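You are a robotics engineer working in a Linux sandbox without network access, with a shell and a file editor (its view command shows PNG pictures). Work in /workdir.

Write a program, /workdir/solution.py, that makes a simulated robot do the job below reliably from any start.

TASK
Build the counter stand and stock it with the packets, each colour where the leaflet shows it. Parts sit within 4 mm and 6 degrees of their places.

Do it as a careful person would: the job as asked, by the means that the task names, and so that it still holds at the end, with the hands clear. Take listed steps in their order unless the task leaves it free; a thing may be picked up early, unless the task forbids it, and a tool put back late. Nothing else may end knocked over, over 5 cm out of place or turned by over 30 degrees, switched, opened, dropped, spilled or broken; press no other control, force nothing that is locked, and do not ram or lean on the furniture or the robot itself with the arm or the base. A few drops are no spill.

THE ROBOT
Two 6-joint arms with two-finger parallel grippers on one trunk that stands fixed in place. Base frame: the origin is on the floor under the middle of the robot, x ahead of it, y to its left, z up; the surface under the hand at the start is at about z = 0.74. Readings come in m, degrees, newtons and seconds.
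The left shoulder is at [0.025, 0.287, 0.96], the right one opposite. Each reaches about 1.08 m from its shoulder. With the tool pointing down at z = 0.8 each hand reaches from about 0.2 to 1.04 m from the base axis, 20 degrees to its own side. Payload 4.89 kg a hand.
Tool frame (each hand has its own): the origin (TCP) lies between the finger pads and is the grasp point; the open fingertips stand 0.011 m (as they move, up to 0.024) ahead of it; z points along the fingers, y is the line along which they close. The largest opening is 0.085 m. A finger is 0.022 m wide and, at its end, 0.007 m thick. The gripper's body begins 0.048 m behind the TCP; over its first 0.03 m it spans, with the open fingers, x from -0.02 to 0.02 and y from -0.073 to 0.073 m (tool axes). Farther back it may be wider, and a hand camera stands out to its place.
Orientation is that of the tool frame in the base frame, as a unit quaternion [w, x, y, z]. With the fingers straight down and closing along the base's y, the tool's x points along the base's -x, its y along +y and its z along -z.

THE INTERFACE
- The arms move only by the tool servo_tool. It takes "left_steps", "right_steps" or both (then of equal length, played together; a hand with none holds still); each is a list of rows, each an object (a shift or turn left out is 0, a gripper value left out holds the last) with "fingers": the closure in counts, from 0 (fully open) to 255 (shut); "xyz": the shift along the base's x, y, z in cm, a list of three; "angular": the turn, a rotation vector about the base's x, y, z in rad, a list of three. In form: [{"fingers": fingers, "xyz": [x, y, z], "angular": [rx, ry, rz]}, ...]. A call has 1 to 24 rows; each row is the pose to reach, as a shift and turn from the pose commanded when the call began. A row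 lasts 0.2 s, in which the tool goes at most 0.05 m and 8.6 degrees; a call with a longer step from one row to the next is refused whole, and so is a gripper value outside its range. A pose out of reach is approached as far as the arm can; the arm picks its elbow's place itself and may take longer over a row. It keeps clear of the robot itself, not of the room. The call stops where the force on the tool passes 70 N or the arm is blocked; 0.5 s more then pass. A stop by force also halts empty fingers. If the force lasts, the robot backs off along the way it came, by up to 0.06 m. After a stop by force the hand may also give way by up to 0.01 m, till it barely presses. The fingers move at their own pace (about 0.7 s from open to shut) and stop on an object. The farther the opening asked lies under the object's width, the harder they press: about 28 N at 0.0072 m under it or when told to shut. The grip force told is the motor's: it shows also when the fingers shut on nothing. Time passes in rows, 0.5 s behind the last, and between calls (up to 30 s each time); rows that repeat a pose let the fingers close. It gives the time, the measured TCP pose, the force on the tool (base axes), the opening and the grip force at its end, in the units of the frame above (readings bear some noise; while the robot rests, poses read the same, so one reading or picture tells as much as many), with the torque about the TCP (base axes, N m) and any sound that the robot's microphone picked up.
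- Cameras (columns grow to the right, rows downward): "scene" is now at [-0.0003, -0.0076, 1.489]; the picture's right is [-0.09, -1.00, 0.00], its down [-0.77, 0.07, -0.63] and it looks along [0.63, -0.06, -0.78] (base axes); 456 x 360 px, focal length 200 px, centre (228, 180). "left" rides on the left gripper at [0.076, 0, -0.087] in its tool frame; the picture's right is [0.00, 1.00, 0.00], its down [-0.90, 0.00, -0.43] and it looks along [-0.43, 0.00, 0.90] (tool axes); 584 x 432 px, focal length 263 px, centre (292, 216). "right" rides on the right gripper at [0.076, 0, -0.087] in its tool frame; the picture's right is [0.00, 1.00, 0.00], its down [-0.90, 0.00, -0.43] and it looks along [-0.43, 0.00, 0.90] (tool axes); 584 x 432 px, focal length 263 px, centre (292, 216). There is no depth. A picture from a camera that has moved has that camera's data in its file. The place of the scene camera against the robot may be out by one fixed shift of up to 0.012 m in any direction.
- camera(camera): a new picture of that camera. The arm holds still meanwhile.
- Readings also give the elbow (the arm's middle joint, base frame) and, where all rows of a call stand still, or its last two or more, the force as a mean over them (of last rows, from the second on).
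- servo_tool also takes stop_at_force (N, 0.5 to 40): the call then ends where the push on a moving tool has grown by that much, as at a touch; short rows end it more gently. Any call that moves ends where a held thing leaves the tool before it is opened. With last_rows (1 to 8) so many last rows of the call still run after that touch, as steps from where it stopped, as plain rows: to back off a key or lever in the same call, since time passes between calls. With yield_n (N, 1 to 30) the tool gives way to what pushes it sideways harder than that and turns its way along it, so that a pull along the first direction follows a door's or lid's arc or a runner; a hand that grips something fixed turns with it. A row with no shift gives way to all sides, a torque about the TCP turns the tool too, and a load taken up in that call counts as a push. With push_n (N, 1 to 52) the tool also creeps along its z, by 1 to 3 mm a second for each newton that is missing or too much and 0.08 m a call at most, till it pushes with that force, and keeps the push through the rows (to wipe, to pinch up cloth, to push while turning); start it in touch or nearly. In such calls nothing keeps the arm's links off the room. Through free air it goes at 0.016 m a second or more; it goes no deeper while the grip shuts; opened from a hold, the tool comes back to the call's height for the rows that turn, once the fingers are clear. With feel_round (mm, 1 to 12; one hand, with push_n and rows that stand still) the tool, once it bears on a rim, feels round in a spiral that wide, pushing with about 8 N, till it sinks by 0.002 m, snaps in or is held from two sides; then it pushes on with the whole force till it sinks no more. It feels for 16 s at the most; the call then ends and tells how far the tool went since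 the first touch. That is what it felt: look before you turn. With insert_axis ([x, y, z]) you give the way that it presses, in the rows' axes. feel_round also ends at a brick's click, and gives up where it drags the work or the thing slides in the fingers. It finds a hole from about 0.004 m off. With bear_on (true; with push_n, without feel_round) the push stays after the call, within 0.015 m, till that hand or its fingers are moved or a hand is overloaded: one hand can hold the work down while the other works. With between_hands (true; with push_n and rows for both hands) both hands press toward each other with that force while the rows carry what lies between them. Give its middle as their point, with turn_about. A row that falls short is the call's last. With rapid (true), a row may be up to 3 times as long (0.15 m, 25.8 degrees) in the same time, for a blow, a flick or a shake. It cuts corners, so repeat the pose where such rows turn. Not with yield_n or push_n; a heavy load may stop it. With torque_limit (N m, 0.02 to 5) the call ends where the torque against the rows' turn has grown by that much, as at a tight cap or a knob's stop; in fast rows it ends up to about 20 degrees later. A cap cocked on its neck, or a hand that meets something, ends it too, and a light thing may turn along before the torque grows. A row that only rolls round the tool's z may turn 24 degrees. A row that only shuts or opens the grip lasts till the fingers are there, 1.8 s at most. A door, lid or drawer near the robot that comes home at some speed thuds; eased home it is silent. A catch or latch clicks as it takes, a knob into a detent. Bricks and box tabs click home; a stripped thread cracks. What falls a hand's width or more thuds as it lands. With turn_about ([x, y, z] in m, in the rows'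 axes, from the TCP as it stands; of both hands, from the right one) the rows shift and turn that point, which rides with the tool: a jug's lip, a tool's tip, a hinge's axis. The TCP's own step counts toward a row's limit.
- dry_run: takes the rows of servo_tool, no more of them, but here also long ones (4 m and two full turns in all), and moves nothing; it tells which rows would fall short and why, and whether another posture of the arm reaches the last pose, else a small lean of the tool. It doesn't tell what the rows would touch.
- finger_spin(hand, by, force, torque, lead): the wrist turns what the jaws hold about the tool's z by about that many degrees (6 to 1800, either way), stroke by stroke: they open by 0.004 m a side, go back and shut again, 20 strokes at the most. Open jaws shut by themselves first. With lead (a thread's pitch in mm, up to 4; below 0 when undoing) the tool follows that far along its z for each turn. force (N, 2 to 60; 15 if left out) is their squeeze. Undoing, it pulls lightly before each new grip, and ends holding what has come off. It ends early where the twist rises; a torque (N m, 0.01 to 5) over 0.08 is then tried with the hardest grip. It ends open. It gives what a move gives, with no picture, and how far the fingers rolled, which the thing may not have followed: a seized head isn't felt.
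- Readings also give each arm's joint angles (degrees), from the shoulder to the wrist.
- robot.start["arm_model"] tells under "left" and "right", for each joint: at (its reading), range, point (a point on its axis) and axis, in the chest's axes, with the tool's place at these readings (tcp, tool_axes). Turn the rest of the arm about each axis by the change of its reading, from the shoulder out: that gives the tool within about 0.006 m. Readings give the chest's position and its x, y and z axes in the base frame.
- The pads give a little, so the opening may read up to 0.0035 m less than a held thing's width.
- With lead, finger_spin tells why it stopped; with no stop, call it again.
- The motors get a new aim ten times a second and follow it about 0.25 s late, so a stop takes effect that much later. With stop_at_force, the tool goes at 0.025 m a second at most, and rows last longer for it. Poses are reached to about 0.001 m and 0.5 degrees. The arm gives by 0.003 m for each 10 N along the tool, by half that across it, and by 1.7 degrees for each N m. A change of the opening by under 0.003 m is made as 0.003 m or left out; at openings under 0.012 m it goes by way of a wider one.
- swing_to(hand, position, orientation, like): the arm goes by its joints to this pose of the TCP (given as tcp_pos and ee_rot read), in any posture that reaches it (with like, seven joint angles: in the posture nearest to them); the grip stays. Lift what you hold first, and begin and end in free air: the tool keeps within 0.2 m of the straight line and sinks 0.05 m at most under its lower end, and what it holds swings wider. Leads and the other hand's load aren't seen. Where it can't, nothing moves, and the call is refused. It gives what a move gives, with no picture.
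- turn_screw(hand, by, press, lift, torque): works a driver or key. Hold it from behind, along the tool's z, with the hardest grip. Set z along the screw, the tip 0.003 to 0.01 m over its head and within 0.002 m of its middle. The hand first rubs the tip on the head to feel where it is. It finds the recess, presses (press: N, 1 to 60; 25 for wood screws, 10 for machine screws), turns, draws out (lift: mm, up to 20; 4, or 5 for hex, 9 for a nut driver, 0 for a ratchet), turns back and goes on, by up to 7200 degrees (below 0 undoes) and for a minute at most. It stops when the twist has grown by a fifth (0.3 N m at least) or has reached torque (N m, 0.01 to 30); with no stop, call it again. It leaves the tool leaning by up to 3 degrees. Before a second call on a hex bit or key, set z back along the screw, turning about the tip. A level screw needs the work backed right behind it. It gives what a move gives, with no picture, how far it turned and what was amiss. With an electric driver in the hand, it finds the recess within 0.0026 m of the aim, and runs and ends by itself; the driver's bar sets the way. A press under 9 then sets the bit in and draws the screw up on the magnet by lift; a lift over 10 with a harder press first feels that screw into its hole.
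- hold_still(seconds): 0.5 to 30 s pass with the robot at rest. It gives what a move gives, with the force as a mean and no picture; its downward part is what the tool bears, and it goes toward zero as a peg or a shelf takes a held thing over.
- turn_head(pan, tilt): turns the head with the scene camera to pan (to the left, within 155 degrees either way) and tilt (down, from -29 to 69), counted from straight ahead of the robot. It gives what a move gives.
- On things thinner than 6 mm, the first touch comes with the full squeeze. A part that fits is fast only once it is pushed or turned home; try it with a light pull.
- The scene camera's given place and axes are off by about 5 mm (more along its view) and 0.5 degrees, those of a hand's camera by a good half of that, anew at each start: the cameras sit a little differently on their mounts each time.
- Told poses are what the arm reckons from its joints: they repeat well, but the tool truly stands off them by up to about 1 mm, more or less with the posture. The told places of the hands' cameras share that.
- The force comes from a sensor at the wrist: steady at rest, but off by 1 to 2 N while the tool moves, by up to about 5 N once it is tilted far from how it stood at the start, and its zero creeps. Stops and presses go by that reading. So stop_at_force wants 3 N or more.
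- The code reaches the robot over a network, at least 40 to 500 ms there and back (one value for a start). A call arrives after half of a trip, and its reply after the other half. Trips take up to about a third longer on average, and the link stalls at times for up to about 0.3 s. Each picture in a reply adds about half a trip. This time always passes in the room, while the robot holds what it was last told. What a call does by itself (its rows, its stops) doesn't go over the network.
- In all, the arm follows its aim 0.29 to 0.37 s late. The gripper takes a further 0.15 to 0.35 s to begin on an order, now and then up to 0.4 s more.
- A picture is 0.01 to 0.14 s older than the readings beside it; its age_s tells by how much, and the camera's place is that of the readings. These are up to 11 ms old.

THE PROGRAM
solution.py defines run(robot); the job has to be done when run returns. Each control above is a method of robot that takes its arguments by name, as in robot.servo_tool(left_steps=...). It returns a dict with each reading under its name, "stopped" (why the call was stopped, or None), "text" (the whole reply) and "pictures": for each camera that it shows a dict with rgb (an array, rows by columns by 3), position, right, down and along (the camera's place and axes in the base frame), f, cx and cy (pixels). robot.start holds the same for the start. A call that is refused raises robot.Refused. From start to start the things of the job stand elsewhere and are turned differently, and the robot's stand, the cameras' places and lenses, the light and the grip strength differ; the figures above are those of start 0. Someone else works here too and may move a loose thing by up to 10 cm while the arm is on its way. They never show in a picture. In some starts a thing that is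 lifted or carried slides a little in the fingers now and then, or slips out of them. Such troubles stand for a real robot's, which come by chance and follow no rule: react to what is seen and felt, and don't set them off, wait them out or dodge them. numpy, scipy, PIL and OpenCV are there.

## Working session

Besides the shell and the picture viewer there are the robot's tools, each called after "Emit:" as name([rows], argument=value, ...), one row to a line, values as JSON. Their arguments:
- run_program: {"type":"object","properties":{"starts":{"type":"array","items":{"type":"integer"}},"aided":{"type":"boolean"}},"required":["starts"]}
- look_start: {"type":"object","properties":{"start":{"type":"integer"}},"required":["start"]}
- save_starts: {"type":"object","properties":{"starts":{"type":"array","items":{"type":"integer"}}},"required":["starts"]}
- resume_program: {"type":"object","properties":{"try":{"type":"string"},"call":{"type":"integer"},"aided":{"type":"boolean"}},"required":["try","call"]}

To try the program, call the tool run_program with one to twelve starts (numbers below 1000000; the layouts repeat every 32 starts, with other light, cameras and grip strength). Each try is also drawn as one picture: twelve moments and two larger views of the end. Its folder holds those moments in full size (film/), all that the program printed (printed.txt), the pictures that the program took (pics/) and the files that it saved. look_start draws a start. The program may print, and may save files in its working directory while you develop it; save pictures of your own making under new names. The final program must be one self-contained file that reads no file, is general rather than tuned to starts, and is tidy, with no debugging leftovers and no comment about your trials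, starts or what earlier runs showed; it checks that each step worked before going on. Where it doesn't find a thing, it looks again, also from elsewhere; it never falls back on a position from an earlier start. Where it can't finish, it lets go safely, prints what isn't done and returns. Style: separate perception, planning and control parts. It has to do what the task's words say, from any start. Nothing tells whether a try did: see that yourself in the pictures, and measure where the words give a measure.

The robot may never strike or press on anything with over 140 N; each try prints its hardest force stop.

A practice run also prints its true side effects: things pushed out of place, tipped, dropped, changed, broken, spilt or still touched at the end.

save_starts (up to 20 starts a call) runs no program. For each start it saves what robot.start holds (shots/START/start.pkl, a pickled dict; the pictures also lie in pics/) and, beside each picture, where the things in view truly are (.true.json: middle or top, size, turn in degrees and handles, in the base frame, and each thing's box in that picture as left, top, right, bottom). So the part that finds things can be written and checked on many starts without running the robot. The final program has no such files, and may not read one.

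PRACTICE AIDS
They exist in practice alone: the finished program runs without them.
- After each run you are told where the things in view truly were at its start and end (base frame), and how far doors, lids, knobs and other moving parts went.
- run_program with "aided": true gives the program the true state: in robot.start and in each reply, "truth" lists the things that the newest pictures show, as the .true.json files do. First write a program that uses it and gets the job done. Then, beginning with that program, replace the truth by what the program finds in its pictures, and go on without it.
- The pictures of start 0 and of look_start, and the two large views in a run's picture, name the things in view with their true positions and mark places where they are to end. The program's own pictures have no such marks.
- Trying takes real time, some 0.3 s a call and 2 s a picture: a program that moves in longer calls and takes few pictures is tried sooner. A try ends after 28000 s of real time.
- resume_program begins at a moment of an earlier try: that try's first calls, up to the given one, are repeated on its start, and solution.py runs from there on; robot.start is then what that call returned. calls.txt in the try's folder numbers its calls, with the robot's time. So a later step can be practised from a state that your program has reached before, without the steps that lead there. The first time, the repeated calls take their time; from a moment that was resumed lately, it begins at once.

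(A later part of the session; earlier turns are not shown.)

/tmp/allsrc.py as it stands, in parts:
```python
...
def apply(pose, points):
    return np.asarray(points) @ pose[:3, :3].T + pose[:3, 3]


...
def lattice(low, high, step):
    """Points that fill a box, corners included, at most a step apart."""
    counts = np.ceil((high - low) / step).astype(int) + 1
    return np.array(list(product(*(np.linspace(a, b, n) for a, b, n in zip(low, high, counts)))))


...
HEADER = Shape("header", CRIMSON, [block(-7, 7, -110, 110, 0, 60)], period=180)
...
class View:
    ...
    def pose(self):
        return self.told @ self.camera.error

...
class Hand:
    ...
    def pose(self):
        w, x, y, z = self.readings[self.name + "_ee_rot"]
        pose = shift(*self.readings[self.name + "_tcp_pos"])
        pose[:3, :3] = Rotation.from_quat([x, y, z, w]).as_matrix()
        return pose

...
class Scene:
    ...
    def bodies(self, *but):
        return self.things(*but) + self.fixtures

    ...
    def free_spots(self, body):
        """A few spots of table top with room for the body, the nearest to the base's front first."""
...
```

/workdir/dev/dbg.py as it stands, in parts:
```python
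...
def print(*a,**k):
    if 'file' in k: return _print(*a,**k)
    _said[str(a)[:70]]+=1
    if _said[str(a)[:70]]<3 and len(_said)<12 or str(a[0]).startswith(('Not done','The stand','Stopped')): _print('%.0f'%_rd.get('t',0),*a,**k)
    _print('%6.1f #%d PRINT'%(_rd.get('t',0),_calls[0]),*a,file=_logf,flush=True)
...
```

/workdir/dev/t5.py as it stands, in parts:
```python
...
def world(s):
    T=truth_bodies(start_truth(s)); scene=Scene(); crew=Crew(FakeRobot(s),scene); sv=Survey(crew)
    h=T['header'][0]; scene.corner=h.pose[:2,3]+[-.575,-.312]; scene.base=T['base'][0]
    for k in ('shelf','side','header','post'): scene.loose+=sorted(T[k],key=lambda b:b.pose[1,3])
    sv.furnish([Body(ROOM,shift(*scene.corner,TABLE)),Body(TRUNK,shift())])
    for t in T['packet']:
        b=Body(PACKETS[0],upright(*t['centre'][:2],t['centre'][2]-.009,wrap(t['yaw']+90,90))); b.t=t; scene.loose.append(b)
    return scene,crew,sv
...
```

```bash
cd /workdir/dev; cat p9_a_survey.py p7_hand.py
```

```text
# =====================================================================================
# The job, first part: getting to know the table, and looking for things again.
# =====================================================================================

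LOOKOUTS = [(1, 0.37, 1.02), (-1, 0.48, 0.52), (-1, 0.35, 0.33), (-1, 0.2, 0.34), (1, 0.48, 0.82)]
MORE_LOOKOUTS = [(1, 0.22, 0.9), (1, 0.25, 0.66), (1, 0.5, 1.08), (-1, 0.5, 0.3), (-1, 0.3, 0.6)]


class Survey:
    """Finds the table and the things on it, learns how the hands' cameras sit, and reads the leaflet."""

    def __init__(self, crew):
        self.crew, self.scene = crew, crew.scene
        self.views, self.close_ups, self.spare = [], [], list(MORE_LOOKOUTS)

    def carry_out(self):
        scene = self.scene
        scene.corner = self.table_corner()
        room = [Body(ROOM, shift(*scene.corner, TABLE)), Body(TRUNK, shift())]
        scene.fixtures = room + [Body(UNKNOWN, room[0].pose)]
        self.views = self.look_out(LOOKOUTS)
        scene.base, = self.find(BASE, 1, TABLE)
        self.calibrate()
        for shape, count in ((SHELF, 2), (SIDE, 2), (HEADER, 1), (POST, 2)):
            scene.loose += sorted(self.find(shape, count, TRAY_FLOOR), key=lambda body: body.pose[1, 3])
        for _ in range(2):
            self.furnish(room)
            fit({body: sigmas(2, 2, 0.3, 0.05, 0.05, 1.5) for body in scene.loose}, self.views, scene.bodies())
        self.furnish(room)
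        for shape in PACKETS:
            found = self.find(shape, 3, TRAY_FLOOR)
            scene.loose += found + [Body(shape, scene.packet_tray.pose, lost=True) for _ in range(3 - len(found))]

    def furnish(self, room):
        """Stands the parts upright, and sets their holders, their trays and the leaflet around them."""
        scene = self.scene
        for body in scene.loose:
            yaw = np.degrees(np.arctan2(body.pose[1, 0], body.pose[0, 0]))
            body.pose = upright(*body.centre[:2], TRAY_FLOOR, wrap(yaw, body.shape.period or 360))
        side, header = (moved(next(body.pose for body in scene.loose if body.shape is shape), z=TABLE - TRAY_FLOOR)
                        for shape in (SIDE, HEADER))
        scene.packet_tray = Body(PACKET_TRAY, header @ shift(-0.13))
        scene.leaflet = Body(LEAFLET, shift(*header[:3, 3]) @ shift(0.035, -0.04) @ turn("y", 26))
        scene.fixtures = room + [scene.packet_tray, scene.leaflet, Body(PARTS_TRAY, side @ shift(0.058, -0.082))]
        scene.fixtures += [Body(HOLDERS[body.shape], body.pose) for body in scene.loose if body.shape in HOLDERS]

    def table_corner(self):
        robot, camera = self.crew.robot, Camera("scene")
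        corner = find_table(View(camera, robot.start["pictures"]["scene"]))
        for tilt in (55, 45):
            if corner is None:
                robot.turn_head(pan=0, tilt=tilt)
                corner = find_table(View(camera, robot.camera(camera="scene")["pictures"]["scene"]))
        if corner is None:
            raise Setback("the table was not found")
        return corner

    def look_out(self, lookouts):
        """Pictures from high above the table, each by the hand of a side at a place from the table's corner."""
        views, corner = [], self.scene.corner
        for side, x, y in lookouts:
            hand = self.crew.hands[side < 0]
            if hand.load is None:
                self.crew.travel(hand, shift(min(corner[0] + x, 0.72), corner[1] + y, 1.07) @ DOWN, OPEN)
                views.append(self.crew.look(hand))
        return views

    def find(self, shape, count, floor):
        """That many bodies that stand on the floor, with more pictures if need be. Packets may be left for later."""
        scene = self.scene
        while True:
            if shape in PACKETS:
                covers = [body for body in scene.things() if body.shape not in PACKETS] + [scene.leaflet]
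                found = find_packets(shape, self.views, [floor], scene.area, covers=covers)[:count]
            else:
                guesses = upright_guesses(shape, self.views, floor, scene.area, 4 + 3 * count)
                found = find_parts(shape, guesses, sigmas(5, 5, 2, 1, 1, 4), self.views, count, scene.things())
            if len(found) == count or shape in PACKETS and not self.spare:
                return found
            if not self.spare:
                raise Setback(f"a {shape.name} was not found")
            self.views += self.look_out([self.spare.pop(0)])

    def calibrate(self):
        """Fits the cameras' errors to pictures of the base, which stands level on the table."""
        base = self.scene.base
        base.pose = upright(*base.pose[:2, 3], TABLE, yaw_of(base.pose))
        for hand in self.crew.hands:
            wishes = [(hand.side * heading, slant) for heading, slant in ((45, 10), (-35, 45), (-110, 20))]
            self.views += self.crew.inspect(base.centre[None], 0.32, wishes, hand)
        fit({base: sigmas(5, 5, 0.7, 0.1, 0.1, 1)}, self.views, reaches=(8, 6, 5, 4, 3, 3, 2),
            cameras=[hand.camera for hand in self.crew.hands])
        if base.matched < 0.6:
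            raise Setback("the pictures of the base don't agree")

    def read_leaflet(self):
        """The places of the packets."""
        leaflet = self.scene.leaflet
        panel = apply(leaflet.pose @ LEAFLET_FACE, lattice(np.array([0.12, 0.03, 0.004]), [0.19, 0.1, 0.004], 0.04))
        for distance, *wish in ((0.28, -15, 40), (0.24, -35, 45), (0.34, 0, 50), (0.28, -30, 25)):
            for view in self.crew.inspect(panel, distance, [wish]):
                rows = read_panel(view, leaflet)
                if rows is not None:
                    return pockets(rows)
        raise Setback("the leaflet could not be read")

    def examine(self, body):
        """Measures from close by how the body lies; tells whether it is there, and else counts it as lost."""
        body.lost = False
        body.lost = not (self.examine_packet(body) if body.shape in PACKETS else self.examine_part(body))
        return not body.lost

    def examine_part(self, body):
        skin, others = apply(body.pose, body.shape.skin), self.scene.bodies(body)
        heading, apart = (broad_side(skin), 20) if body.shape.tint is CRIMSON else (0, 40)
        fallen = lean_of(body.pose) > 10
        wishes = [(heading + apart, 38), (heading - apart, 38)] + [(heading, 0)] * fallen
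        views = self.close_ups = self.crew.inspect(skin[::len(skin) // 20], 0.26, wishes)
        fit_widely(body, sigmas(4, 4, 3, 1.5, 1.5, 1.5), views, others)
        if body.matched < 0.5:
            return False
        if fallen:
            body.pose = right_way_round(body, sigmas(4, 4, 4, 1, 1, 1), views, others).pose
        if fallen and body.shape is POST:
            body.pose = by_its_ends(body, views, self.scene.things(body) + self.scene.holders)
            fit({body: sigmas(3, 3, 1, 2, 2)}, views, others)
            body.pose = body.pose @ turn("z", np.degrees(np.arctan2(-body.pose[2, 0], body.pose[2, 1])))
        self.scene.settle(body)
        fit({body: play_at_rest(body)}, views, others)
        return True

    def examine_packet(self, body):
        views = self.close_ups = self.crew.inspect(body.centre[None], 0.18, [(0, 35), (0, 0)])
        floors = body.centre[2] - FILM_HEIGHT + np.arange(-0.006, 0.007, 0.003)
        others = [other for other in self.scene.things(body) if other.shape in PACKETS]
        found = views and find_packets(body.shape, views, floors, around(body.centre, 0.02), others)
        if not found:
            return False
        body.pose = found[0].pose @ turn("z", yaw_of(body.pose))
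        fit_packet(body, views)
        body.pose = body.pose @ turn("z", film_yaw(body, views))
        self.scene.settle(body)
        return body.matched > 0.62

    def seek(self, body):
        """Finds a lost body again, around its last place or else all over the table; tells whether it did."""
        last, spot = body.pose, np.r_[np.clip(body.centre[:2], *self.scene.area), TABLE + 0.04]
        views = self.crew.inspect(spot[None], 0.34, [(70, 35), (0, 35), (-70, 35), (0, 0)])
        area = np.clip(around(spot, 0.27), *self.scene.area)
        for lookouts in ((), LOOKOUTS + MORE_LOOKOUTS):
            views += self.look_out(lookouts)
            for likely in self.identify(body.shape, views, self.scene.area if lookouts else area) if views else ():
                body.pose = likely.pose
                self.scene.settle(body)
                if self.examine(body):
                    return True
            body.pose = last
        return False

    def identify(self, shape, views, area):
        """The likeliest bodies of the shape, other than the known ones, that the views show in the area."""
        scene, known = self.scene, self.scene.things()
        if shape in PACKETS:
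            covers = [body for body in known if body.shape.tint is CRIMSON] + [scene.leaflet]
            found = find_packets(shape, views, TABLE + np.arange(0.002, 0.12, 0.006), area, known, covers)[:20]
            for body in found:
                fit({body: sigmas(3, 3, 4, 15, 15)}, views, scene.bodies(), sway=ROUGH / 3)
            return sorted((body for body in found if body.matched > 0.5), key=lambda body: -body.merit)[:3]
        if shape is BASE:
            top = next((scene.mounted[place] for place in SHELVES[::-1] if place in scene.mounted), scene.base)
            guesses = upright_guesses(top.shape, views, top.lying[2, 3], area, 8)
            poses = [pose @ turn("z", yaw) @ inverse(top.lying) @ scene.base.pose
                     for (_, pose), yaw in product(guesses, (0, 180))]
            return [Body(shape, pose) for pose in poses if gap(pose, scene.base.pose)[1] < 40][:3]
        holders = scene.holders
        covers = [body for body in known if body.shape.tint is shape.tint] + holders * (shape is POST)
        guesses = tumbled_guesses(shape, views, area, covers + [scene.leaflet], 10)
        return find_parts(shape, guesses, sigmas(5, 5, 5, 4, 4, 4), views, 3, known + holders, scene.fixtures)

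    def check_stand(self):
        """Looks the stand over from both sides, and fits all of it to what shows."""
        middle = apply(self.scene.base.pose, [[0.01, 0, 0.07]])
        views = [view for hand in self.crew.hands if hand.load is None
                 for view in self.crew.inspect(middle, 0.3, [(-50 * hand.side, 45), (0, 15)], hand)]
        loosened = {body: 3 * play for body, play in self.scene.stand().items()}
        fit(loosened, views, self.scene.bodies(), sway=ROUGH / 3)


# =====================================================================================
# Control, first part: the hands.
# =====================================================================================

class Setback(Exception):
    """A step did not work out."""


class OutOfReach(Setback):
    """An arm did not get to where it was sent."""


def counts_for(opening):
    return int(np.clip(round(255 * (1 - opening / 0.085)), 0, 255))


class Hand:
    """One arm with its gripper and camera."""

    def __init__(self, robot, name, readings):
        self.robot, self.name, self.readings = robot, name, readings
        self.side = 1 if name == "left" else -1
        self.arm = Arm(readings["arm_model"][name], readings["chest position"])
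        self.camera = Camera(name)
        self.aim = self.pose
        self.load, self.least_width = None, None

    @property
    def pose(self):
        w, x, y, z = self.readings[self.name + "_ee_rot"]
        pose = shift(*self.readings[self.name + "_tcp_pos"])
        pose[:3, :3] = Rotation.from_quat([x, y, z, w]).as_matrix()
        return pose

    @property
    def opening(self):
        return self.readings[self.name + "_width"]

    def play(self, poses, fingers=None, **options):
        """Runs one row for each pose; tells why the call stopped, or None."""
        rows = []
        for pose in poses:
            spin = Rotation.from_matrix(pose[:3, :3] @ self.aim[:3, :3].T).as_rotvec()
            rows.append({"xyz": (100 * (pose[:3, 3] - self.aim[:3, 3])).tolist(), "angular": spin.tolist()})
            if fingers is not None:
                rows[-1]["fingers"] = fingers
        try:
            reply = self.robot.servo_tool(**{self.name + "_steps": rows}, **options)
        except self.robot.Refused as refusal:
            raise Setback(f"the {self.name} hand refused a move: {refusal}") from refusal
        self.readings.update(reply)
        distance, angle = gap(self.pose, poses[-1])
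        short = "out of reach" in reply["text"] or distance > 0.02 or angle > 5
        self.aim = self.pose if reply["stopped"] or short or "push_n" in options else poses[-1]
        if self.load is not None and self.opening < self.least_width:
            body = self.give_up()
            body.lost = True
            raise Setback(f"the {body.shape.name} slipped out of the {self.name} hand")
        if short and not reply["stopped"] and distance > 0.003:
            raise OutOfReach(f"the {self.name} hand fell short by {distance / MM:.0f} mm")
        return reply["stopped"]

    def take_up(self, body, least_width):
        """Counts the body as held for as long as the fingers stay that far apart."""
        body.pose, body.holder = inverse(self.aim) @ body.pose, self.name
        self.load, self.least_width = body, least_width

    def give_up(self):
        body, self.load = self.load, None
        body.free({self.name: self.pose})
        return body

    def way(self, targets, pace):
        """Row poses through the targets, easing out of and into each."""
        def shares(distance, angle):
            count = max(1, int(np.ceil(1.25 * max(distance / pace, angle / 8.0))))
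            steps = np.arange(1, count + 1) / count
            return steps - 0.22 * np.sin(2 * np.pi * steps) / (2 * np.pi)

        starts = [self.aim] + list(targets[:-1])
        return [pose for start, end in zip(starts, targets) for pose in self.arm.line(start, end, shares)]

    def go(self, *targets, pace=0.045, fingers=None):
        """Moves through free air, and makes sure that the hand arrives."""
        poses = self.way(targets, pace) + [targets[-1]]
        for part in np.array_split(np.array(poses), int(np.ceil(len(poses) / 22))):
            stopped = self.play(part, fingers)
            if stopped:
                raise Setback(f"the {self.name} hand {stopped}")
        distance, angle = gap(self.pose, targets[-1])
        if distance > 0.004 or angle > 2:
            self.aim = self.pose
            raise OutOfReach(f"the {self.name} hand fell short by {distance / MM:.0f} mm")
        self.aim = self.aim @ twist(0.4 * untwist(inverse(self.aim) @ self.pose))

    def feel_down(self, goal, heights, force, way=UP):
        """Lowers the tool through these heights over the goal; tells whether it met that force."""
        poses = np.array([moved(goal, *height * way) for height in heights])
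        return any(self.play(part, stop_at_force=force) for part in np.array_split(poses, (len(poses) + 23) // 24))

    def set_opening(self, opening):
        self.play([self.aim], counts_for(opening))
```

```bash
cd /workdir/dev; cat p6_plan.py; cat t5.py
```

```text
# =====================================================================================
# Planning, second part: free space, routes, viewpoints and grips.
# =====================================================================================

class Space:
    """Boxes and spheres to keep clear of."""

    def __init__(self, bodies, tools=None, spheres=()):
        self.bodies, self.tools = list(bodies), tools
        self.spheres = np.reshape(spheres, (-1, 4))
        frames = [inverse(body.pose_with(tools) @ shift(*corners.mean(0)))
                  for body in bodies for corners in body.shape.blocks]
        self.turns = np.array([frame[:3, :3] for frame in frames]).reshape(-1, 3).T
        self.shifts = np.array([frame[:3, 3] for frame in frames])
        self.halves = np.concatenate([np.diff(body.shape.blocks, axis=1)[:, 0] / 2 for body in bodies])

    def clearance(self, spheres):
        """The least gap that the spheres leave; to the other arm, 15 mm of it don't count."""
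        local = (spheres[:, :3] @ self.turns).reshape(len(spheres), -1, 3) + self.shifts
        beyond = np.abs(local) - self.halves
        distances = np.linalg.norm(np.maximum(beyond, 0), axis=2) + np.minimum(beyond.max(2), 0)
        between = cdist(spheres[:, :3], self.spheres[:, :3]) - self.spheres[:, 3] - 0.015
        return float((np.c_[distances, between] - spheres[:, 3:]).min())

    def room_for(self, points):
        return self.clearance(np.c_[points, np.zeros(len(points))])

    def in_sight(self, points, eye):
        """The share of the points that nothing hides from the eye."""
        rays = unit(eye - points)
        offsets = self.spheres[None, :, :3] - points[:, None, :]
        ahead = np.clip((offsets * rays[:, None, :]).sum(2), 0, np.linalg.norm(eye - points, axis=1)[:, None])
        behind_arm = np.linalg.norm(offsets - ahead[..., None] * rays[:, None, :], axis=2) < self.spheres[:, 3]
        return 1 - (behind_arm.any(1) | hidden(points, eye, self.bodies, self.tools)).mean()


@dataclass
class Mover:
    """An arm, with the opening of its gripper and the body that it holds."""
    arm: Arm
    opening: float
    load: Body = None

    def spheres(self, tool):
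        """The room that it takes up, with some more under the load, which may slide in the fingers."""
        spheres = self.arm.spheres(tool, self.opening)
        if self.load is None:
            return spheres
        skin = apply(tool @ self.load.pose, self.load.shape.skin)
        return np.concatenate([spheres, np.pad(np.r_[skin, skin - 0.015 * UP], ((0, 0), (0, 1)))])

    def passes(self, space, poses, margin):
        """Whether the straight ways between the poses are within reach and clear by the margin.

        Only right over their ends may they come as close to things as the ends do.
        """
        def shares(distance, angle):
            count = int(max(distance / 0.02, angle / 8)) + 1
            return np.arange(1, count + 1) / count

        def clear(tool):
            eased = [room + 0.3 * (np.linalg.norm((tool - end)[:2, 3]) + 0.002 * gap(tool, end)[1]) for end, room in ends]
            return space.clearance(self.spheres(tool)) > min(margin, *eased)

        ends = [(end, space.clearance(self.spheres(end)) - 0.002) for end in (poses[0], poses[-1])]
        tools = [tool for start, end in zip(poses, poses[1:]) for tool in self.arm.line(start, end, shares)]
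        return self.arm.reaches(tools, 0.006) and all(map(clear, tools[len(tools) // 2::3] + tools))

    def route(self, space, start, goal):
        """Poses that lead to the goal by the lowest clear way, or None."""
        def raised(tool, height, back):
            toward = unit((self.arm.shoulder - tool[:3, 3]) * [1, 1, 0])
            return moved(tool, *(back * toward + max(height - tool[2, 3], 0) * UP))

        heights = np.arange(min(start[2, 3], goal[2, 3]) + 0.025, 1.17, 0.025)
        options = sorted(product(heights, (0, 0.06, 0.14), (0, 0.06, 0.14)), key=sum)
        for margin in (0.035, 0.018, 0.006)[self.load is None:]:
            if self.passes(space, [start, goal], margin):
                return [goal]
            for height, first, second in options:
                poses = [start, raised(start, height, first), raised(goal, height, second), goal]
                if self.arm.reaches(poses[1:], 0.006) and self.passes(space, poses, margin):
                    return [pose for before, pose in zip(poses, poses[1:]) if max(gap(before, pose)) > 1e-4]
        return None


def sighting(target, distance, heading, slant):
    """The tool pose whose camera sees the target, clear of the fingers, along a ray slanted off the vertical."""
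    tool = turn("z", heading) @ turn("y", 17 - slant) @ DOWN
    ray = (turn("z", heading) @ turn("y", -slant))[:3, :3] @ -UP
    tool[:3, 3] = np.asarray(target) - distance * ray - tool[:3, :3] @ MOUNT[:3, 3]
    return tool


def viewpoints(mover, space, points, distance, heading, slant, period=360):
    """Clear tool poses from which the points are seen, those most like the wished one first."""
    target, options = points.mean(0), []
    for turned, slanted, scale in product(range(-165, 181, 15), (0, -10, 10, -20, 20, -30), (1, 1.25, 0.8)):
        cost = abs(wrap(turned - heading, period)) + 1.5 * abs(slanted) + 60 * abs(scale - 1) + 0.05 * abs(turned)
        options.append((cost, turned, slant + slanted, distance * scale))
    put_off = []
    for _, turned, slanted, away in sorted(options)[:260]:
        tool = sighting(target, away, turned, slanted)
        if slanted < 70 and mover.arm.reaches(tool) and space.clearance(mover.spheres(tool)) > 0.02:
            if space.in_sight(points, (tool @ MOUNT)[:3, 3]) > 0.7:
                yield tool
            else:
                put_off.append(tool)
    yield from put_off


@dataclass(eq=False)
class Grasp:
    """The tool's pose in a thing's frame, the thing's width there and the opening to come and go with."""
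    tool: np.ndarray
    width: float
    opening: float
    cost: float


def pinch(point, heading, tilt, width, opening, cost, beyond=19):
    """A grasp from above, tilted about the closing axis, with the fingertips so far beyond a point (mm)."""
    tool = shift(*np.array(point) * MM) @ turn("z", heading) @ turn("y", -tilt) @ DOWN
    tool = tool @ shift(z=beyond * MM - tip_of(width * MM))
    return Grasp(tool, width * MM, opening * MM, cost + abs(tilt) * (1.0 if tilt > 0 else 1.5))


def edge_pinch(point, lying, heading, tilt, width, opening, cost):
    """A grasp from above of a thing that lies turned so, with the fingertips' lowest corner at a point (mm)."""
    grasp = pinch((0, 0, 0), heading, tilt, width, opening, cost + 100, beyond=0)
    grasp.tool = shift(*np.array(point) * MM) @ lying.T @ grasp.tool @ shift(x=-0.011 * np.sign(tilt))
    return grasp


SLANTS = (0, 20, -20, -35, -45, -55)
GRASPS = {
    SIDE: [pinch((x, 0, z), heading, tilt, 6, 28, abs(x - 15) + 1.5 * (z - 62))
           for x, z, heading, tilt in product((15, 30), (62, 68, 74), (0, 180), (0, 12, 24, 36, 45, -15, -30))]
    + [edge_pinch((x, -up * (3 - low), z), turn("x", 90 * up), heading + turned, tilt, width, opening, cost + 9 * low)
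       for (x, z, turned, width, opening, cost), up, heading, tilt, low in product(
           ((39, 59, 90, 74, 85, 0), (39, 88, 90, 20, 40, 40), (-14, 23, 0, 46, 66, 0), (-63, 28.5, 0, 35, 55, 30),
            (63, 46, 0, 70, 85, 30)), (1, -1), (0, 180), SLANTS, (1.0, 2.2))],
    SHELF: [pinch((0, y, 21.5 + 0.15 * abs(tilt)), heading, tilt, 74, 85, abs(y))
            for y, heading, tilt in product((0, -25, 25), (90, -90), (0, 15, -15))]
    + [pinch((0, y, 26 + 0.18 * abs(tilt)), heading, tilt, 4, 26, 40)
       for y, heading, tilt in product((-35, 35), (0, 180), (0, 15, 25, -15))],
    POST: [pinch((0, 0, z), heading, tilt, 12, 32, z - 100)
           for z, heading, tilt in product((100, 110), range(0, 360, 30), (0, 15, 30, 42, 54))]
    + [edge_pinch((0, -4.5, z), turn("x", 90), heading, tilt, 12, opening, abs(z - 75) + 36 - opening)
       for z, heading, tilt, opening in product((60, 80, 100), (90, -90), SLANTS, (36, 22))],
    HEADER: [pinch((0, y, 43), heading, tilt, 14, 36, 0.7 * abs(y))
             for y, heading, tilt in product((0, -30, 30, -55, 55), (90, -90), (0, 15, 30, 42, -15, -30, -42))]
    + [edge_pinch((-5.5 * up, y, 30), turn("y", -90 * up), heading, tilt, 60, 80, abs(y))
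       for y, up, heading, tilt in product((0, -30, 30), (1, -1), (90, -90), SLANTS)],
}
PACKET_GRASPS = [pinch(apply(turn("z", heading), (x, 0, z + 0.1 * abs(tilt))), heading, tilt, width, width + room,
                       2 * abs(x) + 30 * (width - 58) + 10 * (z - 3.5) + 4 * (12 - room), beyond=0)
                 for (heading, width), tilt, x, z, room in product(((0, 58), (180, 58), (90, 60), (-90, 60)),
                                                                   (0, 12, 25, -12), (0, 9, -9), (3.5, 5.5), (12, 6))]
GRASPS |= dict.fromkeys(PACKETS, PACKET_GRASPS)


def touches(body):
    """Grasps in which the shut fingertips only touch the top of the body."""
    top = apply(inverse(body.pose), (*body.centre[:2], apply(body.pose, body.shape.skin)[:, 2].max()))
    return [edge_pinch(top / MM, moved(body.pose, *-body.pose[:3, 3]), heading, tilt, 0, 0, 0)
            for heading, tilt in product(range(0, 360, 45), (0, 15, -15, 30))]


def slides(body, space):
    """Poses to which the body can be drawn along without running into anything, the nearest first."""
    skin = apply(body.lying, body.shape.skin)
    skin = skin[skin[:, 2] > np.percentile(skin[:, 2], 25)]
    least = min(space.room_for(skin), 0.002) - 0.001
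    steps = [distance * turn("z", heading)[:3, 0] for distance in (0.02, 0.04, 0.07) for heading in range(0, 360, 45)]
    return [moved(body.lying, *step) for step in steps
            if all(space.room_for(skin + step * k / 8) > least for k in range(1, 9))]


@dataclass
class Move:
    """How one arm takes a body and in which of the offered poses it leaves it."""
    arm: Arm
    body: Body
    grasp: Grasp
    seat: np.ndarray


def way_out(tools):
    """The shift by which open fingers rise by a unit along their pads."""
    closing = tools[..., :3, 1]
    return (UP - closing * closing[..., 2:]) / np.maximum(1 - closing[..., 2:] ** 2, 0.1)


def backed_off(tools, rise):
    result = np.array(tools)
    result[..., :3, 3] += rise * way_out(tools)
    return result


def headroom(skin, tool, opening):
    """How far the open fingers must rise to stand clear above these points."""
    spheres = gripper_spheres(opening)
    lowest = (apply(tool, spheres[:, :3])[:, 2] - spheres[:, 3]).min()
    return max(skin[:, 2].max() + 0.02 - lowest, 0.02)


def moves(arms, body, grasps, seats, space, margin, failed):
    """The ways of bringing the body to one of the seats that are within reach and clear by the margin, best first.

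    The space holds everything but the body itself. Ways like those that have failed with it are put off.
    """
    poses = np.array([body.lying, *seats])
    tools = poses[:, None] @ np.array([grasp.tool for grasp in grasps]).reshape(-1, 4, 4)
    awkward = np.array([arm.strain(tools) + 0.2 * arm.strain(backed_off(tools, 0.06)) for arm in arms])
    awkward[:, (tools[..., 2, 2] > -0.3) | (np.abs(tools[..., 2, 1]) > 0.7)] = np.inf
    turned = np.arccos(np.clip(((tools[:1] * tools[1:])[..., :3, :3].sum((2, 3)) - 1) / 2, -1, 1))
    costs = awkward[:, :1] + awkward[:, 1:] + 0.1 * np.degrees(turned) + [grasp.cost for grasp in grasps]
    for move in (move for move in failed if move.body is body):
        costs[arms.index(move.arm)] += [25 + 45 * (gap(move.grasp.tool, grasp.tool)[1] < 10) for grasp in grasps]

    @cache
    def room(a, p, g):
        arm, tool, grasp = arms[a], tools[p, g], grasps[g]
        rise = headroom(apply(poses[p], body.shape.skin), tool, grasp.opening)
        stages = [(0, grasp.width)] + [(share * rise, grasp.opening) for share in (0, 0.3, 0.6, 1)]
        if not arm.reaches(backed_off(tool, rise)):
            return -np.inf
        return min(space.clearance(arm.spheres(backed_off(tool, height), opening)) for height, opening in stages)

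    for a, s, g in np.argwhere(np.isfinite(costs))[np.argsort(costs[np.isfinite(costs)], kind="stable")]:
        if room(a, 0, g) > margin and room(a, s + 1, g) > margin:
            yield Move(arms[a], body, grasps[g], seats[s])
exec(open('/workdir/dev/devlib.py').read())
class FakeRobot:
    def __init__(s,n): s.start=pickle.load(open(f'/workdir/shots/{n}/start.pkl','rb'))
def world(s):
    T=truth_bodies(start_truth(s)); scene=Scene(); crew=Crew(FakeRobot(s),scene); sv=Survey(crew)
    h=T['header'][0]; scene.corner=h.pose[:2,3]+[-.575,-.312]; scene.base=T['base'][0]
    for k in ('shelf','side','header','post'): scene.loose+=sorted(T[k],key=lambda b:b.pose[1,3])
    sv.furnish([Body(ROOM,shift(*scene.corner,TABLE)),Body(TRUNK,shift())])
    for t in T['packet']:
        b=Body(PACKETS[0],upright(*t['centre'][:2],t['centre'][2]-.009,wrap(t['yaw']+90,90))); b.t=t; scene.loose.append(b)
    return scene,crew,sv
def desc(m):
    t=m.grasp.tool; return '%s h%.0f t%.0f c%.0f'%('L' if m.arm.shoulder[1]>0 else 'R',yaw_of(t@DOWN),lean_of(t@DOWN),m.grasp.cost)
if __name__=='__main__':
  for s in map(int,sys.argv[1:]):
    scene,crew,sv=world(s); B=Builder(crew,sv); t0=time.time(); o=''
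    for place in ASSEMBLY:
        bs=[b for b in scene.loose if b.shape is place.shape]
        if not bs: continue
        body=bs[0]
        m=B.plan(body,place)
        if m is None:
            o+=' NO '+place.name
            B.take=lambda m:print('take',desc(m)); B.set_down=lambda r:print('down',r[:3,3],yaw_of(r),lean_of(r))
            B.relay(body,place)
        scene.mount(place,body,place.pose)
    t1=time.time()
    S=Stocker(crew,sv); S.examine=lambda b:None
    P=pockets([[PACKETS[0]]*3]*3)
    for b,place in zip([b for b in scene.loose],P):
        m=S.plan(b,place); o+=' | '+(desc(m) if m else 'NONE %s %s'%(place.name,b.t))
    print(s,'%.1f %.1f'%(t1-t0,time.time()-t1),o,flush=True)
```

```bash
cd /workdir/dev; cat devlib.py; cat dbg.py; cat > t.py <<'E'
exec(open('/workdir/dev/t5.py').read().split("if __name__")[0])
scene,crew,sv=world(8)
print(scene.corner, scene.base.pose[:3,3])
for b in scene.bodies(): 
    c=apply(b.pose,lattice(*b.shape.bounds,9)); print(b.shape.name,c.min(0).round(3),c.max(0).round(3))
hd=[b for b in scene.loose if b.shape is HEADER][0]
print(scene.free_spots(hd))
E
python3 t.py
```

```text
import pickle,glob,sys,os,json,time
_src=''.join(open(f).read() for f in sorted(glob.glob('/workdir/dev/p[0-9]_*.py')))
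open('/tmp/allsrc.py','w').write(_src)
exec(compile(_src,'/tmp/allsrc.py','exec'))
np.set_printoptions(precision=2,suppress=True,linewidth=170)
M0=shift(0.0763,0,-0.0866); M0[:3,:3]=Rotation.from_matrix([[0,-0.90264,-0.4304],[1,0,0],[0,-0.4304,0.90264]]).as_matrix()
def mmdeg(T):
    v=untwist(T); return np.r_[v[:3]*1000,np.degrees(v[3:])]
def oldview(f,cam):
    d=pickle.load(open(f,'rb')); v=View(cam,d); return View(cam,d,v.told@inverse(MOUNT),0.0852)
def draw(view,bodies,sc=2.0,rot=True,crop=None,mask=True):
    im=np.clip(view.image,0,255).astype(np.uint8)[:,:,::-1].copy()
    if mask:
        c,_=cv2.findContours(view.free,cv2.RETR_LIST,cv2.CHAIN_APPROX_NONE); cv2.drawContours(im,c,-1,(255,120,0),1)
    im=cv2.resize(im,None,fx=sc,fy=sc,interpolation=cv2.INTER_CUBIC)
    for b in bodies:
        if b.shape.tint is None: continue
        m=match_edges(b,view,bodies,2)
        if m is None: continue
        e,_=edge_errors(m,b,view); px=view.project(apply(b.pose_with(view.tools),m.points))
        for p,ee,w in zip(px,e,m.weights):
            cv2.circle(im,tuple(np.round(((p+0.5)*sc-0.5)*16).astype(int)),12,(0,255,0) if abs(ee)<1.2 and w>.15 else (255,0,255),-1,cv2.LINE_AA,4)
    if crop is not None:
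        c=((view.project(np.array(crop[0]))+.5)*sc).astype(int); h=int(crop[1]*sc)
        im=cv2.copyMakeBorder(im,h,h,h,h,0)[max(c[1],0):max(c[1],0)+2*h,max(c[0],0):max(c[0],0)+2*h]
    return np.ascontiguousarray(im[::-1,::-1]) if rot else im
def sheet(ims,out='/workdir/dev/a.png',c=None):
    n=len(ims); c=c or (1 if n==1 else (2 if n<=4 else 3 if n<=9 else 4))
    h=max(i.shape[0] for i in ims); w=max(i.shape[1] for i in ims)
    M=np.zeros((h*((n+c-1)//c),w*c,3),np.uint8)
    for i,im in enumerate(ims): M[i//c*h:i//c*h+im.shape[0],i%c*w:i%c*w+im.shape[1]]=im
    cv2.imwrite(out,M)
def ortho(view,T,x0,x1,y0,y1,sc=4,grid=10):
    """picture rectified on the plane z=0 of T, mm; right=+x, up=+y"""
    xs=np.arange(x0,x1,1/sc); ys=np.arange(y1,y0,-1/sc); X,Y=np.meshgrid(xs,ys)
    P=np.stack([X,Y,0*X],-1)*MM
    im=np.clip(view.sample(view.project(apply(T,P))),0,255).astype(np.uint8)[:,:,::-1].copy()
    for x in range(int(np.ceil(x0/grid))*grid,int(x1),grid):
        u=int((x-x0)*sc); cv2.line(im,(u,0),(u,8),(0,255,255),1)
        if x%(2*grid)==0: cv2.putText(im,str(x),(u-10,20),0,0.35,(0,255,255))
        for y in range(int(np.ceil(y0/grid))*grid,int(y1),grid): cv2.circle(im,(u,int((y1-y)*sc)),1,(255,255,0),-1)
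    for y in range(int(np.ceil(y0/grid))*grid,int(y1),grid):
        if y%(2*grid)==0: cv2.putText(im,str(y),(2,int((y1-y)*sc)+4),0,0.35,(0,255,255))
    return im
def edge_report(body,views,others=(),sways=None,reach=3,minn=8):
    """3D offset of each straight model edge"""
    acc={}
    for v in views:
        m=match_edges(body,v,list(others)+[body],reach)
        if m is None: continue
        e,J=edge_errors(m,body,v); jb=J[body]
        cr=body.shape.creases
        for p,ee,j,w in zip(m.points,e,jb,m.weights):
            if w<.3: continue
            d=np.abs(cr[:,0]-p).sum(1) if len(cr) else np.array([1]); k=d.argmin()
            if d[k]>1e-7: continue
            t=cr[k,1]; ax=np.abs(t).argmax()
            if np.abs(t[ax])<0.99999: continue
            o=[i for i in range(3) if i!=ax]
            acc.setdefault(('xyz'[o[0]],round(p[o[0]]*1000,1),'xyz'[o[1]],round(p[o[1]]*1000,1)),[]).append((j[o[0]]*MM,j[o[1]]*MM,-ee))
    for k in sorted(acc):
        A=np.array(acc[k])
        if len(A)<minn: continue
        w=np.ones(len(A))
        for it in range(6):
            N=A[:,:2].T@(A[:,:2]*w[:,None])+np.eye(2)*0.3; s=np.linalg.solve(N,A[:,:2].T@(A[:,2]*w)); w=1/(1+((A[:,:2]@s-A[:,2])/.5)**2)
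        sd=np.sqrt(np.diag(np.linalg.inv(N)))*.5
        print('%s=%6.1f -> %7.2f (%.2f)  %s=%6.1f -> %7.2f (%.2f) n=%d'%(k[0],k[1],k[1]+s[0],sd[0],k[2],k[3],k[3]+s[1],sd[1],len(A)))
def loadviews(run,idx=None,cams=None):
    d=glob.glob('/workdir/runs/%03d_*'%run)[0] if isinstance(run,int) else (run if '/' in run else '/workdir/runs/%s_start%s'%tuple(run.split(':')))
    cams=cams or {'left':Camera('left'),'right':Camera('right')}; out={}
    for f in sorted(glob.glob(d+'/v[0-9][0-9][0-9]_*.pkl')):
        i=int(os.path.basename(f)[1:4])
        if idx is not None and i not in idx: continue
        q=pickle.load(open(f,'rb')); v=View(cams[q['name']],q['p'],q.get('tools') or {q['name']:q['tool']},q['opening'],q.get('other',())); v.truth=q['truth']; v.number=i; v.raw=q['p']['rgb']; v.error=q['error']; v.q=q; out[i]=v
        cams[q['name']].error=q['error']
    return out,cams
def bodies_at(v):
    out=[]
    for d in v.q['bodies']:
        sh=d['shape'][0]; sh=globals()[sh] if isinstance(sh,str) else {p.name:p for p in PACKETS}.get(d.get('colour')) or Shape('x',solids=sh)
        b=Body(sh,d['pose'],out[0] if d['parent'] else None,d['holder']); b.place=d['place']; b.colour=d.get('colour'); out.append(b)
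    return out
def raw(v,sc=1.0,rot=True):
    im=cv2.resize(v.raw[:,:,::-1].copy(),None,fx=sc,fy=sc,interpolation=cv2.INTER_CUBIC if sc>1 else cv2.INTER_AREA)
    im=np.ascontiguousarray(im[::-1,::-1]) if rot else im
    cv2.putText(im,str(v.number),(3,14),0,.5,(0,255,255)); return im
def truth_bodies(things):
    out={k:[] for k in ('base','side','shelf','post','header','packet')}
    for t in {(t['name'],tuple(t['centre'])):t for t in things}.values():
        n=t['name']; c=t['centre']; z=t.get('foot_top_z',[0.744])[0]
        if n=='stand base': out.setdefault('base',[]).append(Body(BASE,upright(c[0],c[1],0.74,t['yaw']+90)))
        if n=='stepped side': out.setdefault('side',[]).append(Body(SIDE,upright(c[0],c[1],z,t['yaw']+90)))
        if n=='pocket shelf': out.setdefault('shelf',[]).append(Body(SHELF,upright(c[0],c[1],z,t['yaw']+90)))
        if n=='sign post': out.setdefault('post',[]).append(Body(POST,upright(c[0],c[1],z,0)))
        if n=='header sign': out.setdefault('header',[]).append(Body(HEADER,upright(c[0],c[1],z,t['yaw']+90)))
        if n=='shop packet': out.setdefault('packet',[]).append(t)
    return out
def start_truth(s):
    return [t for c in ('scene','left','right') for t in json.load(open(f'/workdir/shots/{s%32}/pics/000_{c}.true.json'))['things']]
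class FakeRobot:
    def __init__(s,n): s.start=pickle.load(open(f'/workdir/shots/{n%32}/start.pkl','rb'))
def world_at(run,i):
    """scene and crew as they were at view i"""
    V,cams=loadviews(run,[i]); v=V[i]; B=bodies_at(v)
    scene=Scene(); crew=Crew(FakeRobot(int(run.split(':')[1])),scene); scene.corner=v.q['corner']; scene.base=B[0]
    byname={p.name:p for p in ASSEMBLY}
    for b in B[1:]:
        if b.shape.tint is None:
            scene.fixtures.append(b)
            if b.shape is LEAFLET: scene.leaflet=b
            if b.shape is PACKET_TRAY: scene.packet_tray=b
        elif b.place:
            pl=byname.get(b.place) or next(p for p in pockets([[b.shape]*3]*3) if p.name==b.place)
            scene.mounted[pl]=b
        else: scene.loose.append(b)
    for h in crew.hands:
        T=v.q['tools'][h.name]; x,y,z,w=Rotation.from_matrix(T[:3,:3]).as_quat()
        h.readings[h.name+'_tcp_pos']=T[:3,3].tolist(); h.readings[h.name+'_ee_rot']=[w,x,y,z]; h.aim=T
        h.load=next((b for b in scene.loose if b.holder==h.name),None)
    return scene,crew,v
def desc(m):
    t=m.grasp.tool; return '%s h%.0f t%.0f c%.0f'%('L' if m.arm.shoulder[1]>0 else 'R',yaw_of(t@DOWN),lean_of(t@DOWN),m.grasp.cost)
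def xyzy(T): return '(%.1f %.1f %.1f yaw %.1f lean %.1f)'%(*(T[:3,3]*1000),yaw_of(T if T[2,2]>-0.01 else T@DOWN),lean_of(T if T[2,2]>-0.01 else T@DOWN))
def why(space_bodies,spheres):
    r=sorted((round(Space([b],{}).clearance(spheres)*1000,1),b.shape.name) for b in space_bodies); return r[:3]
def show(*specs,sc=1.0,c=None,dr=True):
    ims=[]
    for run,idx in specs:
        V,_=loadviews(run,idx)
        for i in idx:
            im=draw(V[i],bodies_at(V[i]),sc,mask=False) if dr else raw(V[i],sc)
            cv2.putText(im,'%s %d'%(run,i),(3,14),0,.5,(0,255,255)); ims.append(im)
    sheet(ims,c=c)


# ---- development hooks
import pickle as _pk, time as _time, traceback as _tb
np.set_printoptions(precision=2,suppress=True,linewidth=200)
_n=[0]; _calls=[0]; _logf=open('log.txt','w'); _rd={}
def log(*a): print('%6.1f #%d'%(_rd.get('t',0),_calls[0]),*a,file=_logf,flush=True)
def mmdeg(T):
    v=untwist(T); return np.r_[v[:3]*1000,np.degrees(v[3:])]
def xyzy(T): return '(%.1f %.1f %.1f yaw %.1f lean %.1f)'%(*(T[:3,3]*1000),yaw_of(T if T[2,2]>-0.01 else T@DOWN),lean_of(T if T[2,2]>-0.01 else T@DOWN))
class _Robot:
    def __init__(s,r):
        s.r=r; s.start=dict(r.start); s.last=None; s.Refused=r.Refused
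        if 'arm_model' not in s.start: s.start['arm_model']=_AM
    def __getattr__(s,k):
        f=getattr(s.r,k)
        def g(**kw):
            _calls[0]+=1; s.last=f(**kw)
            if 't' in s.last: _rd['t']=s.last['t']
            return s.last
        return g
_ci=Crew.__init__
def _ci2(self,robot,scene): _ci(self,_Robot(robot),scene)
Crew.__init__=_ci2
def _bodies(scene):
    L=scene.bodies()
    names={id(b):k.name for k,b in scene.mounted.items()}
    return [dict(shape=[k for k,v in globals().items() if v is b.shape and k.isupper()] or [b.shape.blocks],pose=b.pose,parent=b.parent is not None,holder=b.holder,place=names.get(id(b)),colour=b.shape.name) for b in L]
_look=Crew.look
def _look2(self,hand):
    v=_look(self,hand); r=self.robot.last; o=self.other(hand)
    p=dict(r['pictures'][hand.name])
    _pk.dump(dict(p=p,name=hand.name,tools=self.tools,opening=hand.opening,other=o.arm.spheres(o.pose,o.opening),error=hand.camera.error,truth=r.get('truth'),t=_rd.get('t'),bodies=_bodies(self.scene),corner=self.scene.corner),open('v%03d_%s.pkl'%(_n[0],hand.name),'wb'))
    v.number=_n[0]; v.truth=r.get('truth'); log('   view',_n[0],hand.name); _n[0]+=1
    return v
Crew.look=_look2
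_play=Hand.play
def _play2(h,poses,fingers=None,**o):
    try: return _play(h,poses,fingers,**o)
    finally:
        extra=[l for l in h.readings['text'].split('\n') if not l.startswith(('t:','left_','right_','chest','head','left joints','right joints','truth'))]
        d=(h.pose[:3,3]-poses[-1][:3,3])*1000
        log(' ',h.name[0].upper(),len(poses),'f',fingers,o or '',xyzy(h.pose),'d',d,'F',np.array(h.readings[h.name+'_force']),*(['M',h.readings[h.name+'_ft_torque']] if o else []),'w %.1f'%(h.opening*1000),'g',h.readings[h.name+'_finger_force'],*extra)
Hand.play=_play2
_fit=fit; _quiet=[0]
def fit(fr,views,*a,**k):
    before={b:b.pose for b in fr}; t=_time.process_time(); _fit(fr,views,*a,**k)
    if _quiet[0]: return
    log('   fit',[getattr(v,'number','?') for v in views],'%.1fs'%(_time.process_time()-t),*[(c.name,mmdeg(c.error)) for c in k.get('cameras',())])
    for b in [b for b in fr if len(fr)<4 or b.holder or b.parent is None or b.matched<.6 and b.seen>20 or max(abs(mmdeg(inverse(before[b])@b.pose)))>.7 or b is list(fr)[-1]]: log('      ',b.shape.name,b.holder or '',xyzy(b.pose),'by',mmdeg(inverse(before[b])@b.pose),'seen',b.seen,'m %.2f'%b.matched)
_fp=find_parts
def find_parts(shape,G,play,views,*a,**k):
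    _quiet[0]+=1; t=_time.process_time()
    try: F=_fp(shape,G,play,views,*a,**k)
    finally: _quiet[0]-=1
    log('   find',shape.name,[getattr(v,'number','?') for v in views],'%.1fs'%(_time.process_time()-t),[(xyzy(b.pose),round(b.matched,2)) for b in F],'guesses',[round(float(g[0]),2) for g in G]); return F
_fw=fit_widely
def fit_widely(b,play,views,*a,**k):
    _quiet[0]+=1; t=_time.process_time(); p=b.pose
    try: _fw(b,play,views,*a,**k)
    finally: _quiet[0]-=1
    log('   wide',[getattr(v,'number','?') for v in views],'%.1fs'%(_time.process_time()-t),b.shape.name,b.holder or '',xyzy(b.pose),'by',mmdeg(inverse(p)@b.pose),'seen',b.seen,'m %.2f'%b.matched)
def _trace(cls,*names):
    for n in names:
        def w(f,n):
            def g(*a,**k):
                log(n.upper(),*[getattr(x,'name',None) or getattr(getattr(x,'shape',None),'name','') for x in a[1:]])
                try: return f(*a,**k)
                except Exception as e: log('  !!',n,repr(e)); raise
            return g
        setattr(cls,n,w(getattr(cls,n),n))
for _c in ('Survey','Builder','Stocker'):
    if _c in globals(): _trace(globals()[_c],*[n for n,f in vars(globals()[_c]).items() if callable(f) and not isinstance(f,staticmethod) and n[0]!='_' and n not in ('seats','ways','tool_for','watch','next_place','way_home','slides','stopover','adopt','unload','approach','furnish','look_out','plan','squeeze','measure','lower','let_go','confirm','choose','in_the_way','clear_away','locate','examine_part','examine_packet')])
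_trace(Crew,'park','withdraw')
_print=print; _said=Counter()
def print(*a,**k):
    if 'file' in k: return _print(*a,**k)
    _said[str(a)[:70]]+=1
    if _said[str(a)[:70]]<3 and len(_said)<12 or str(a[0]).startswith(('Not done','The stand','Stopped')): _print('%.0f'%_rd.get('t',0),*a,**k)
    _print('%6.1f #%d PRINT'%(_rd.get('t',0),_calls[0]),*a,file=_logf,flush=True)
_fpk=find_packets
def find_packets(shape,views,*a,**k):
    F=_fpk(shape,views,*a,**k); log('   find',shape.name,[getattr(v,'number','?') for v in views],[xyzy(b.pose) for b in F[:5]]); return F
_fy=film_yaw
def film_yaw(b,vs):
    y=_fy(b,vs); log('   film yaw',y); return y
_AM={'left': {'at': [14.87, 7.41, 0.0, 99.16, 106.62, 89.96, 14.88], 'range': [[-170.0, 170.0], [-95.0, 112.0], [0.0, 0.0], [2.0, 164.0], [-66.0, 273.0], [-170.0, 170.0], [-175.0, 175.0]], 'point': [[0.06, 0.42, 0.0], [0.0246, 0.2866, 0.0], [0.0246, 0.2866, 0.0], [0.1112, 0.3992, 0.4215], [0.4743, 0.3027, 0.3097], [0.4417, 0.18, 0.3097], [0.5385, 0.1542, 0.2098]], 'axis': [[0.0, 0.0, -1.0], [0.2566, 0.9665, 0.0], [0.0, 0.0, 0.0], [0.2566, 0.9665, 0.0], [-0.2566, -0.9665, 0.0], [0.9665, -0.2566, 0.001], [-0.0008, 0.0009, 1.0]], 'slides': [False, False, False, False, False, False, False], 'tcp': [0.5386, 0.1541, 0.0677], 'tool_axes': [[-1.0, -0.0001, -0.0008], [-0.0001, 1.0, -0.0009], [0.0008, -0.0009, -1.0]]}, 'right': {'at': [-13.54, 0.81, 0.0, 98.01, 98.82, 89.99, -13.55], 'range': [[-170.0, 170.0], [-95.0, 112.0], [0.0, 0.0], [2.0, 164.0], [-66.0, 273.0], [-170.0, 170.0], [-175.0, 175.0]], 'point': [[0.06, -0.42, 0.0], [0.0923, -0.2858, 0.0], [0.0923, -0.2858, 0.0], [0.0675, -0.4146, 0.425], [0.4441, -0.5053, 0.3648], [0.4738, -0.3818, 0.3648], [0.571, -0.4052, 0.2648]], 'axis': [[0.0, 0.0, 1.0], [0.2341, 0.9722, 0.0], [0.0, 0.0, 0.0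], [0.2341, 0.9722, 0.0], [-0.2341, -0.9722, 0.0], [-0.9722, 0.2341, 0.0], [0.0, 0.0002, -1.0]], 'slides': [False, False, False, False, False, False, False], 'tcp': [0.571, -0.4051, 0.1228], 'tool_axes': [[-1.0, -0.0002, 0.0], [-0.0002, 1.0, 0.0002], [0.0, 0.0002, -1.0]]}}
_cs=Survey.check_stand
def _cs2(self):
    _cs(self); log('   STAND',*['%s %d/%.2f %s;'%(p.name,b.seen,b.matched,mmdeg(inverse(p.seat_like(b.pose))@b.pose).round(1).tolist()) for p,b in self.scene.mounted.items()])
Survey.check_stand=_cs2
[ 0.38 -0.58] [0.81 0.05 0.74]
base [ 0.67 -0.09  0.74] [0.94 0.18 0.78]
shelf [0.71 0.21 0.74] [0.97 0.3  0.76]
shelf [0.69 0.33 0.74] [0.95 0.4  0.76]
side [0.68 0.44 0.74] [0.84 0.45 0.84]
side [0.68 0.48 0.74] [0.84 0.49 0.84]
header [ 0.95 -0.38  0.74] [ 0.96 -0.15  0.8 ]
post [0.91 0.44 0.74] [0.92 0.45 0.88]
post [0.91 0.48 0.74] [0.92 0.49 0.88]
green packet [ 0.47 -0.26  0.74] [ 0.55 -0.17  0.76]
green packet [ 0.85 -0.21  0.74] [ 0.91 -0.15  0.76]
green packet [ 0.68 -0.32  0.74] [ 0.74 -0.25  0.76]
green packet [ 0.77 -0.38  0.74] [ 0.83 -0.32  0.76]
green packet [ 0.64 -0.46  0.74] [ 0.7  -0.4   0.76]
green packet [ 0.77 -0.3   0.74] [ 0.83 -0.23  0.76]
green packet [ 0.85 -0.38  0.74] [ 0.91 -0.32  0.76]
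green packet [ 0.77 -0.21  0.74] [ 0.83 -0.15  0.76]
room [-0.02 -0.78  0.54] [1.38 1.62 1.94]
trunk [-0.3 -0.6  0. ] [0.18 0.6  1.03]
tray [ 0.67 -0.4   0.74] [ 0.98 -0.13  0.75]
leaflet [ 0.99 -0.53  0.69] [ 1.23 -0.09  1.01]
tray [0.66 0.2  0.74] [0.97 0.53 0.75]
rack [0.7  0.44 0.74] [0.82 0.46 0.76]
rack [0.7  0.48 0.74] [0.82 0.5  0.76]
holder [ 0.94 -0.38  0.74] [ 0.97 -0.15  0.75]
holder [0.9  0.43 0.74] [0.92 0.46 0.77]
holder [0.9  0.47 0.74] [0.92 0.5  0.77]
[array([0.52, 0.05])]
```

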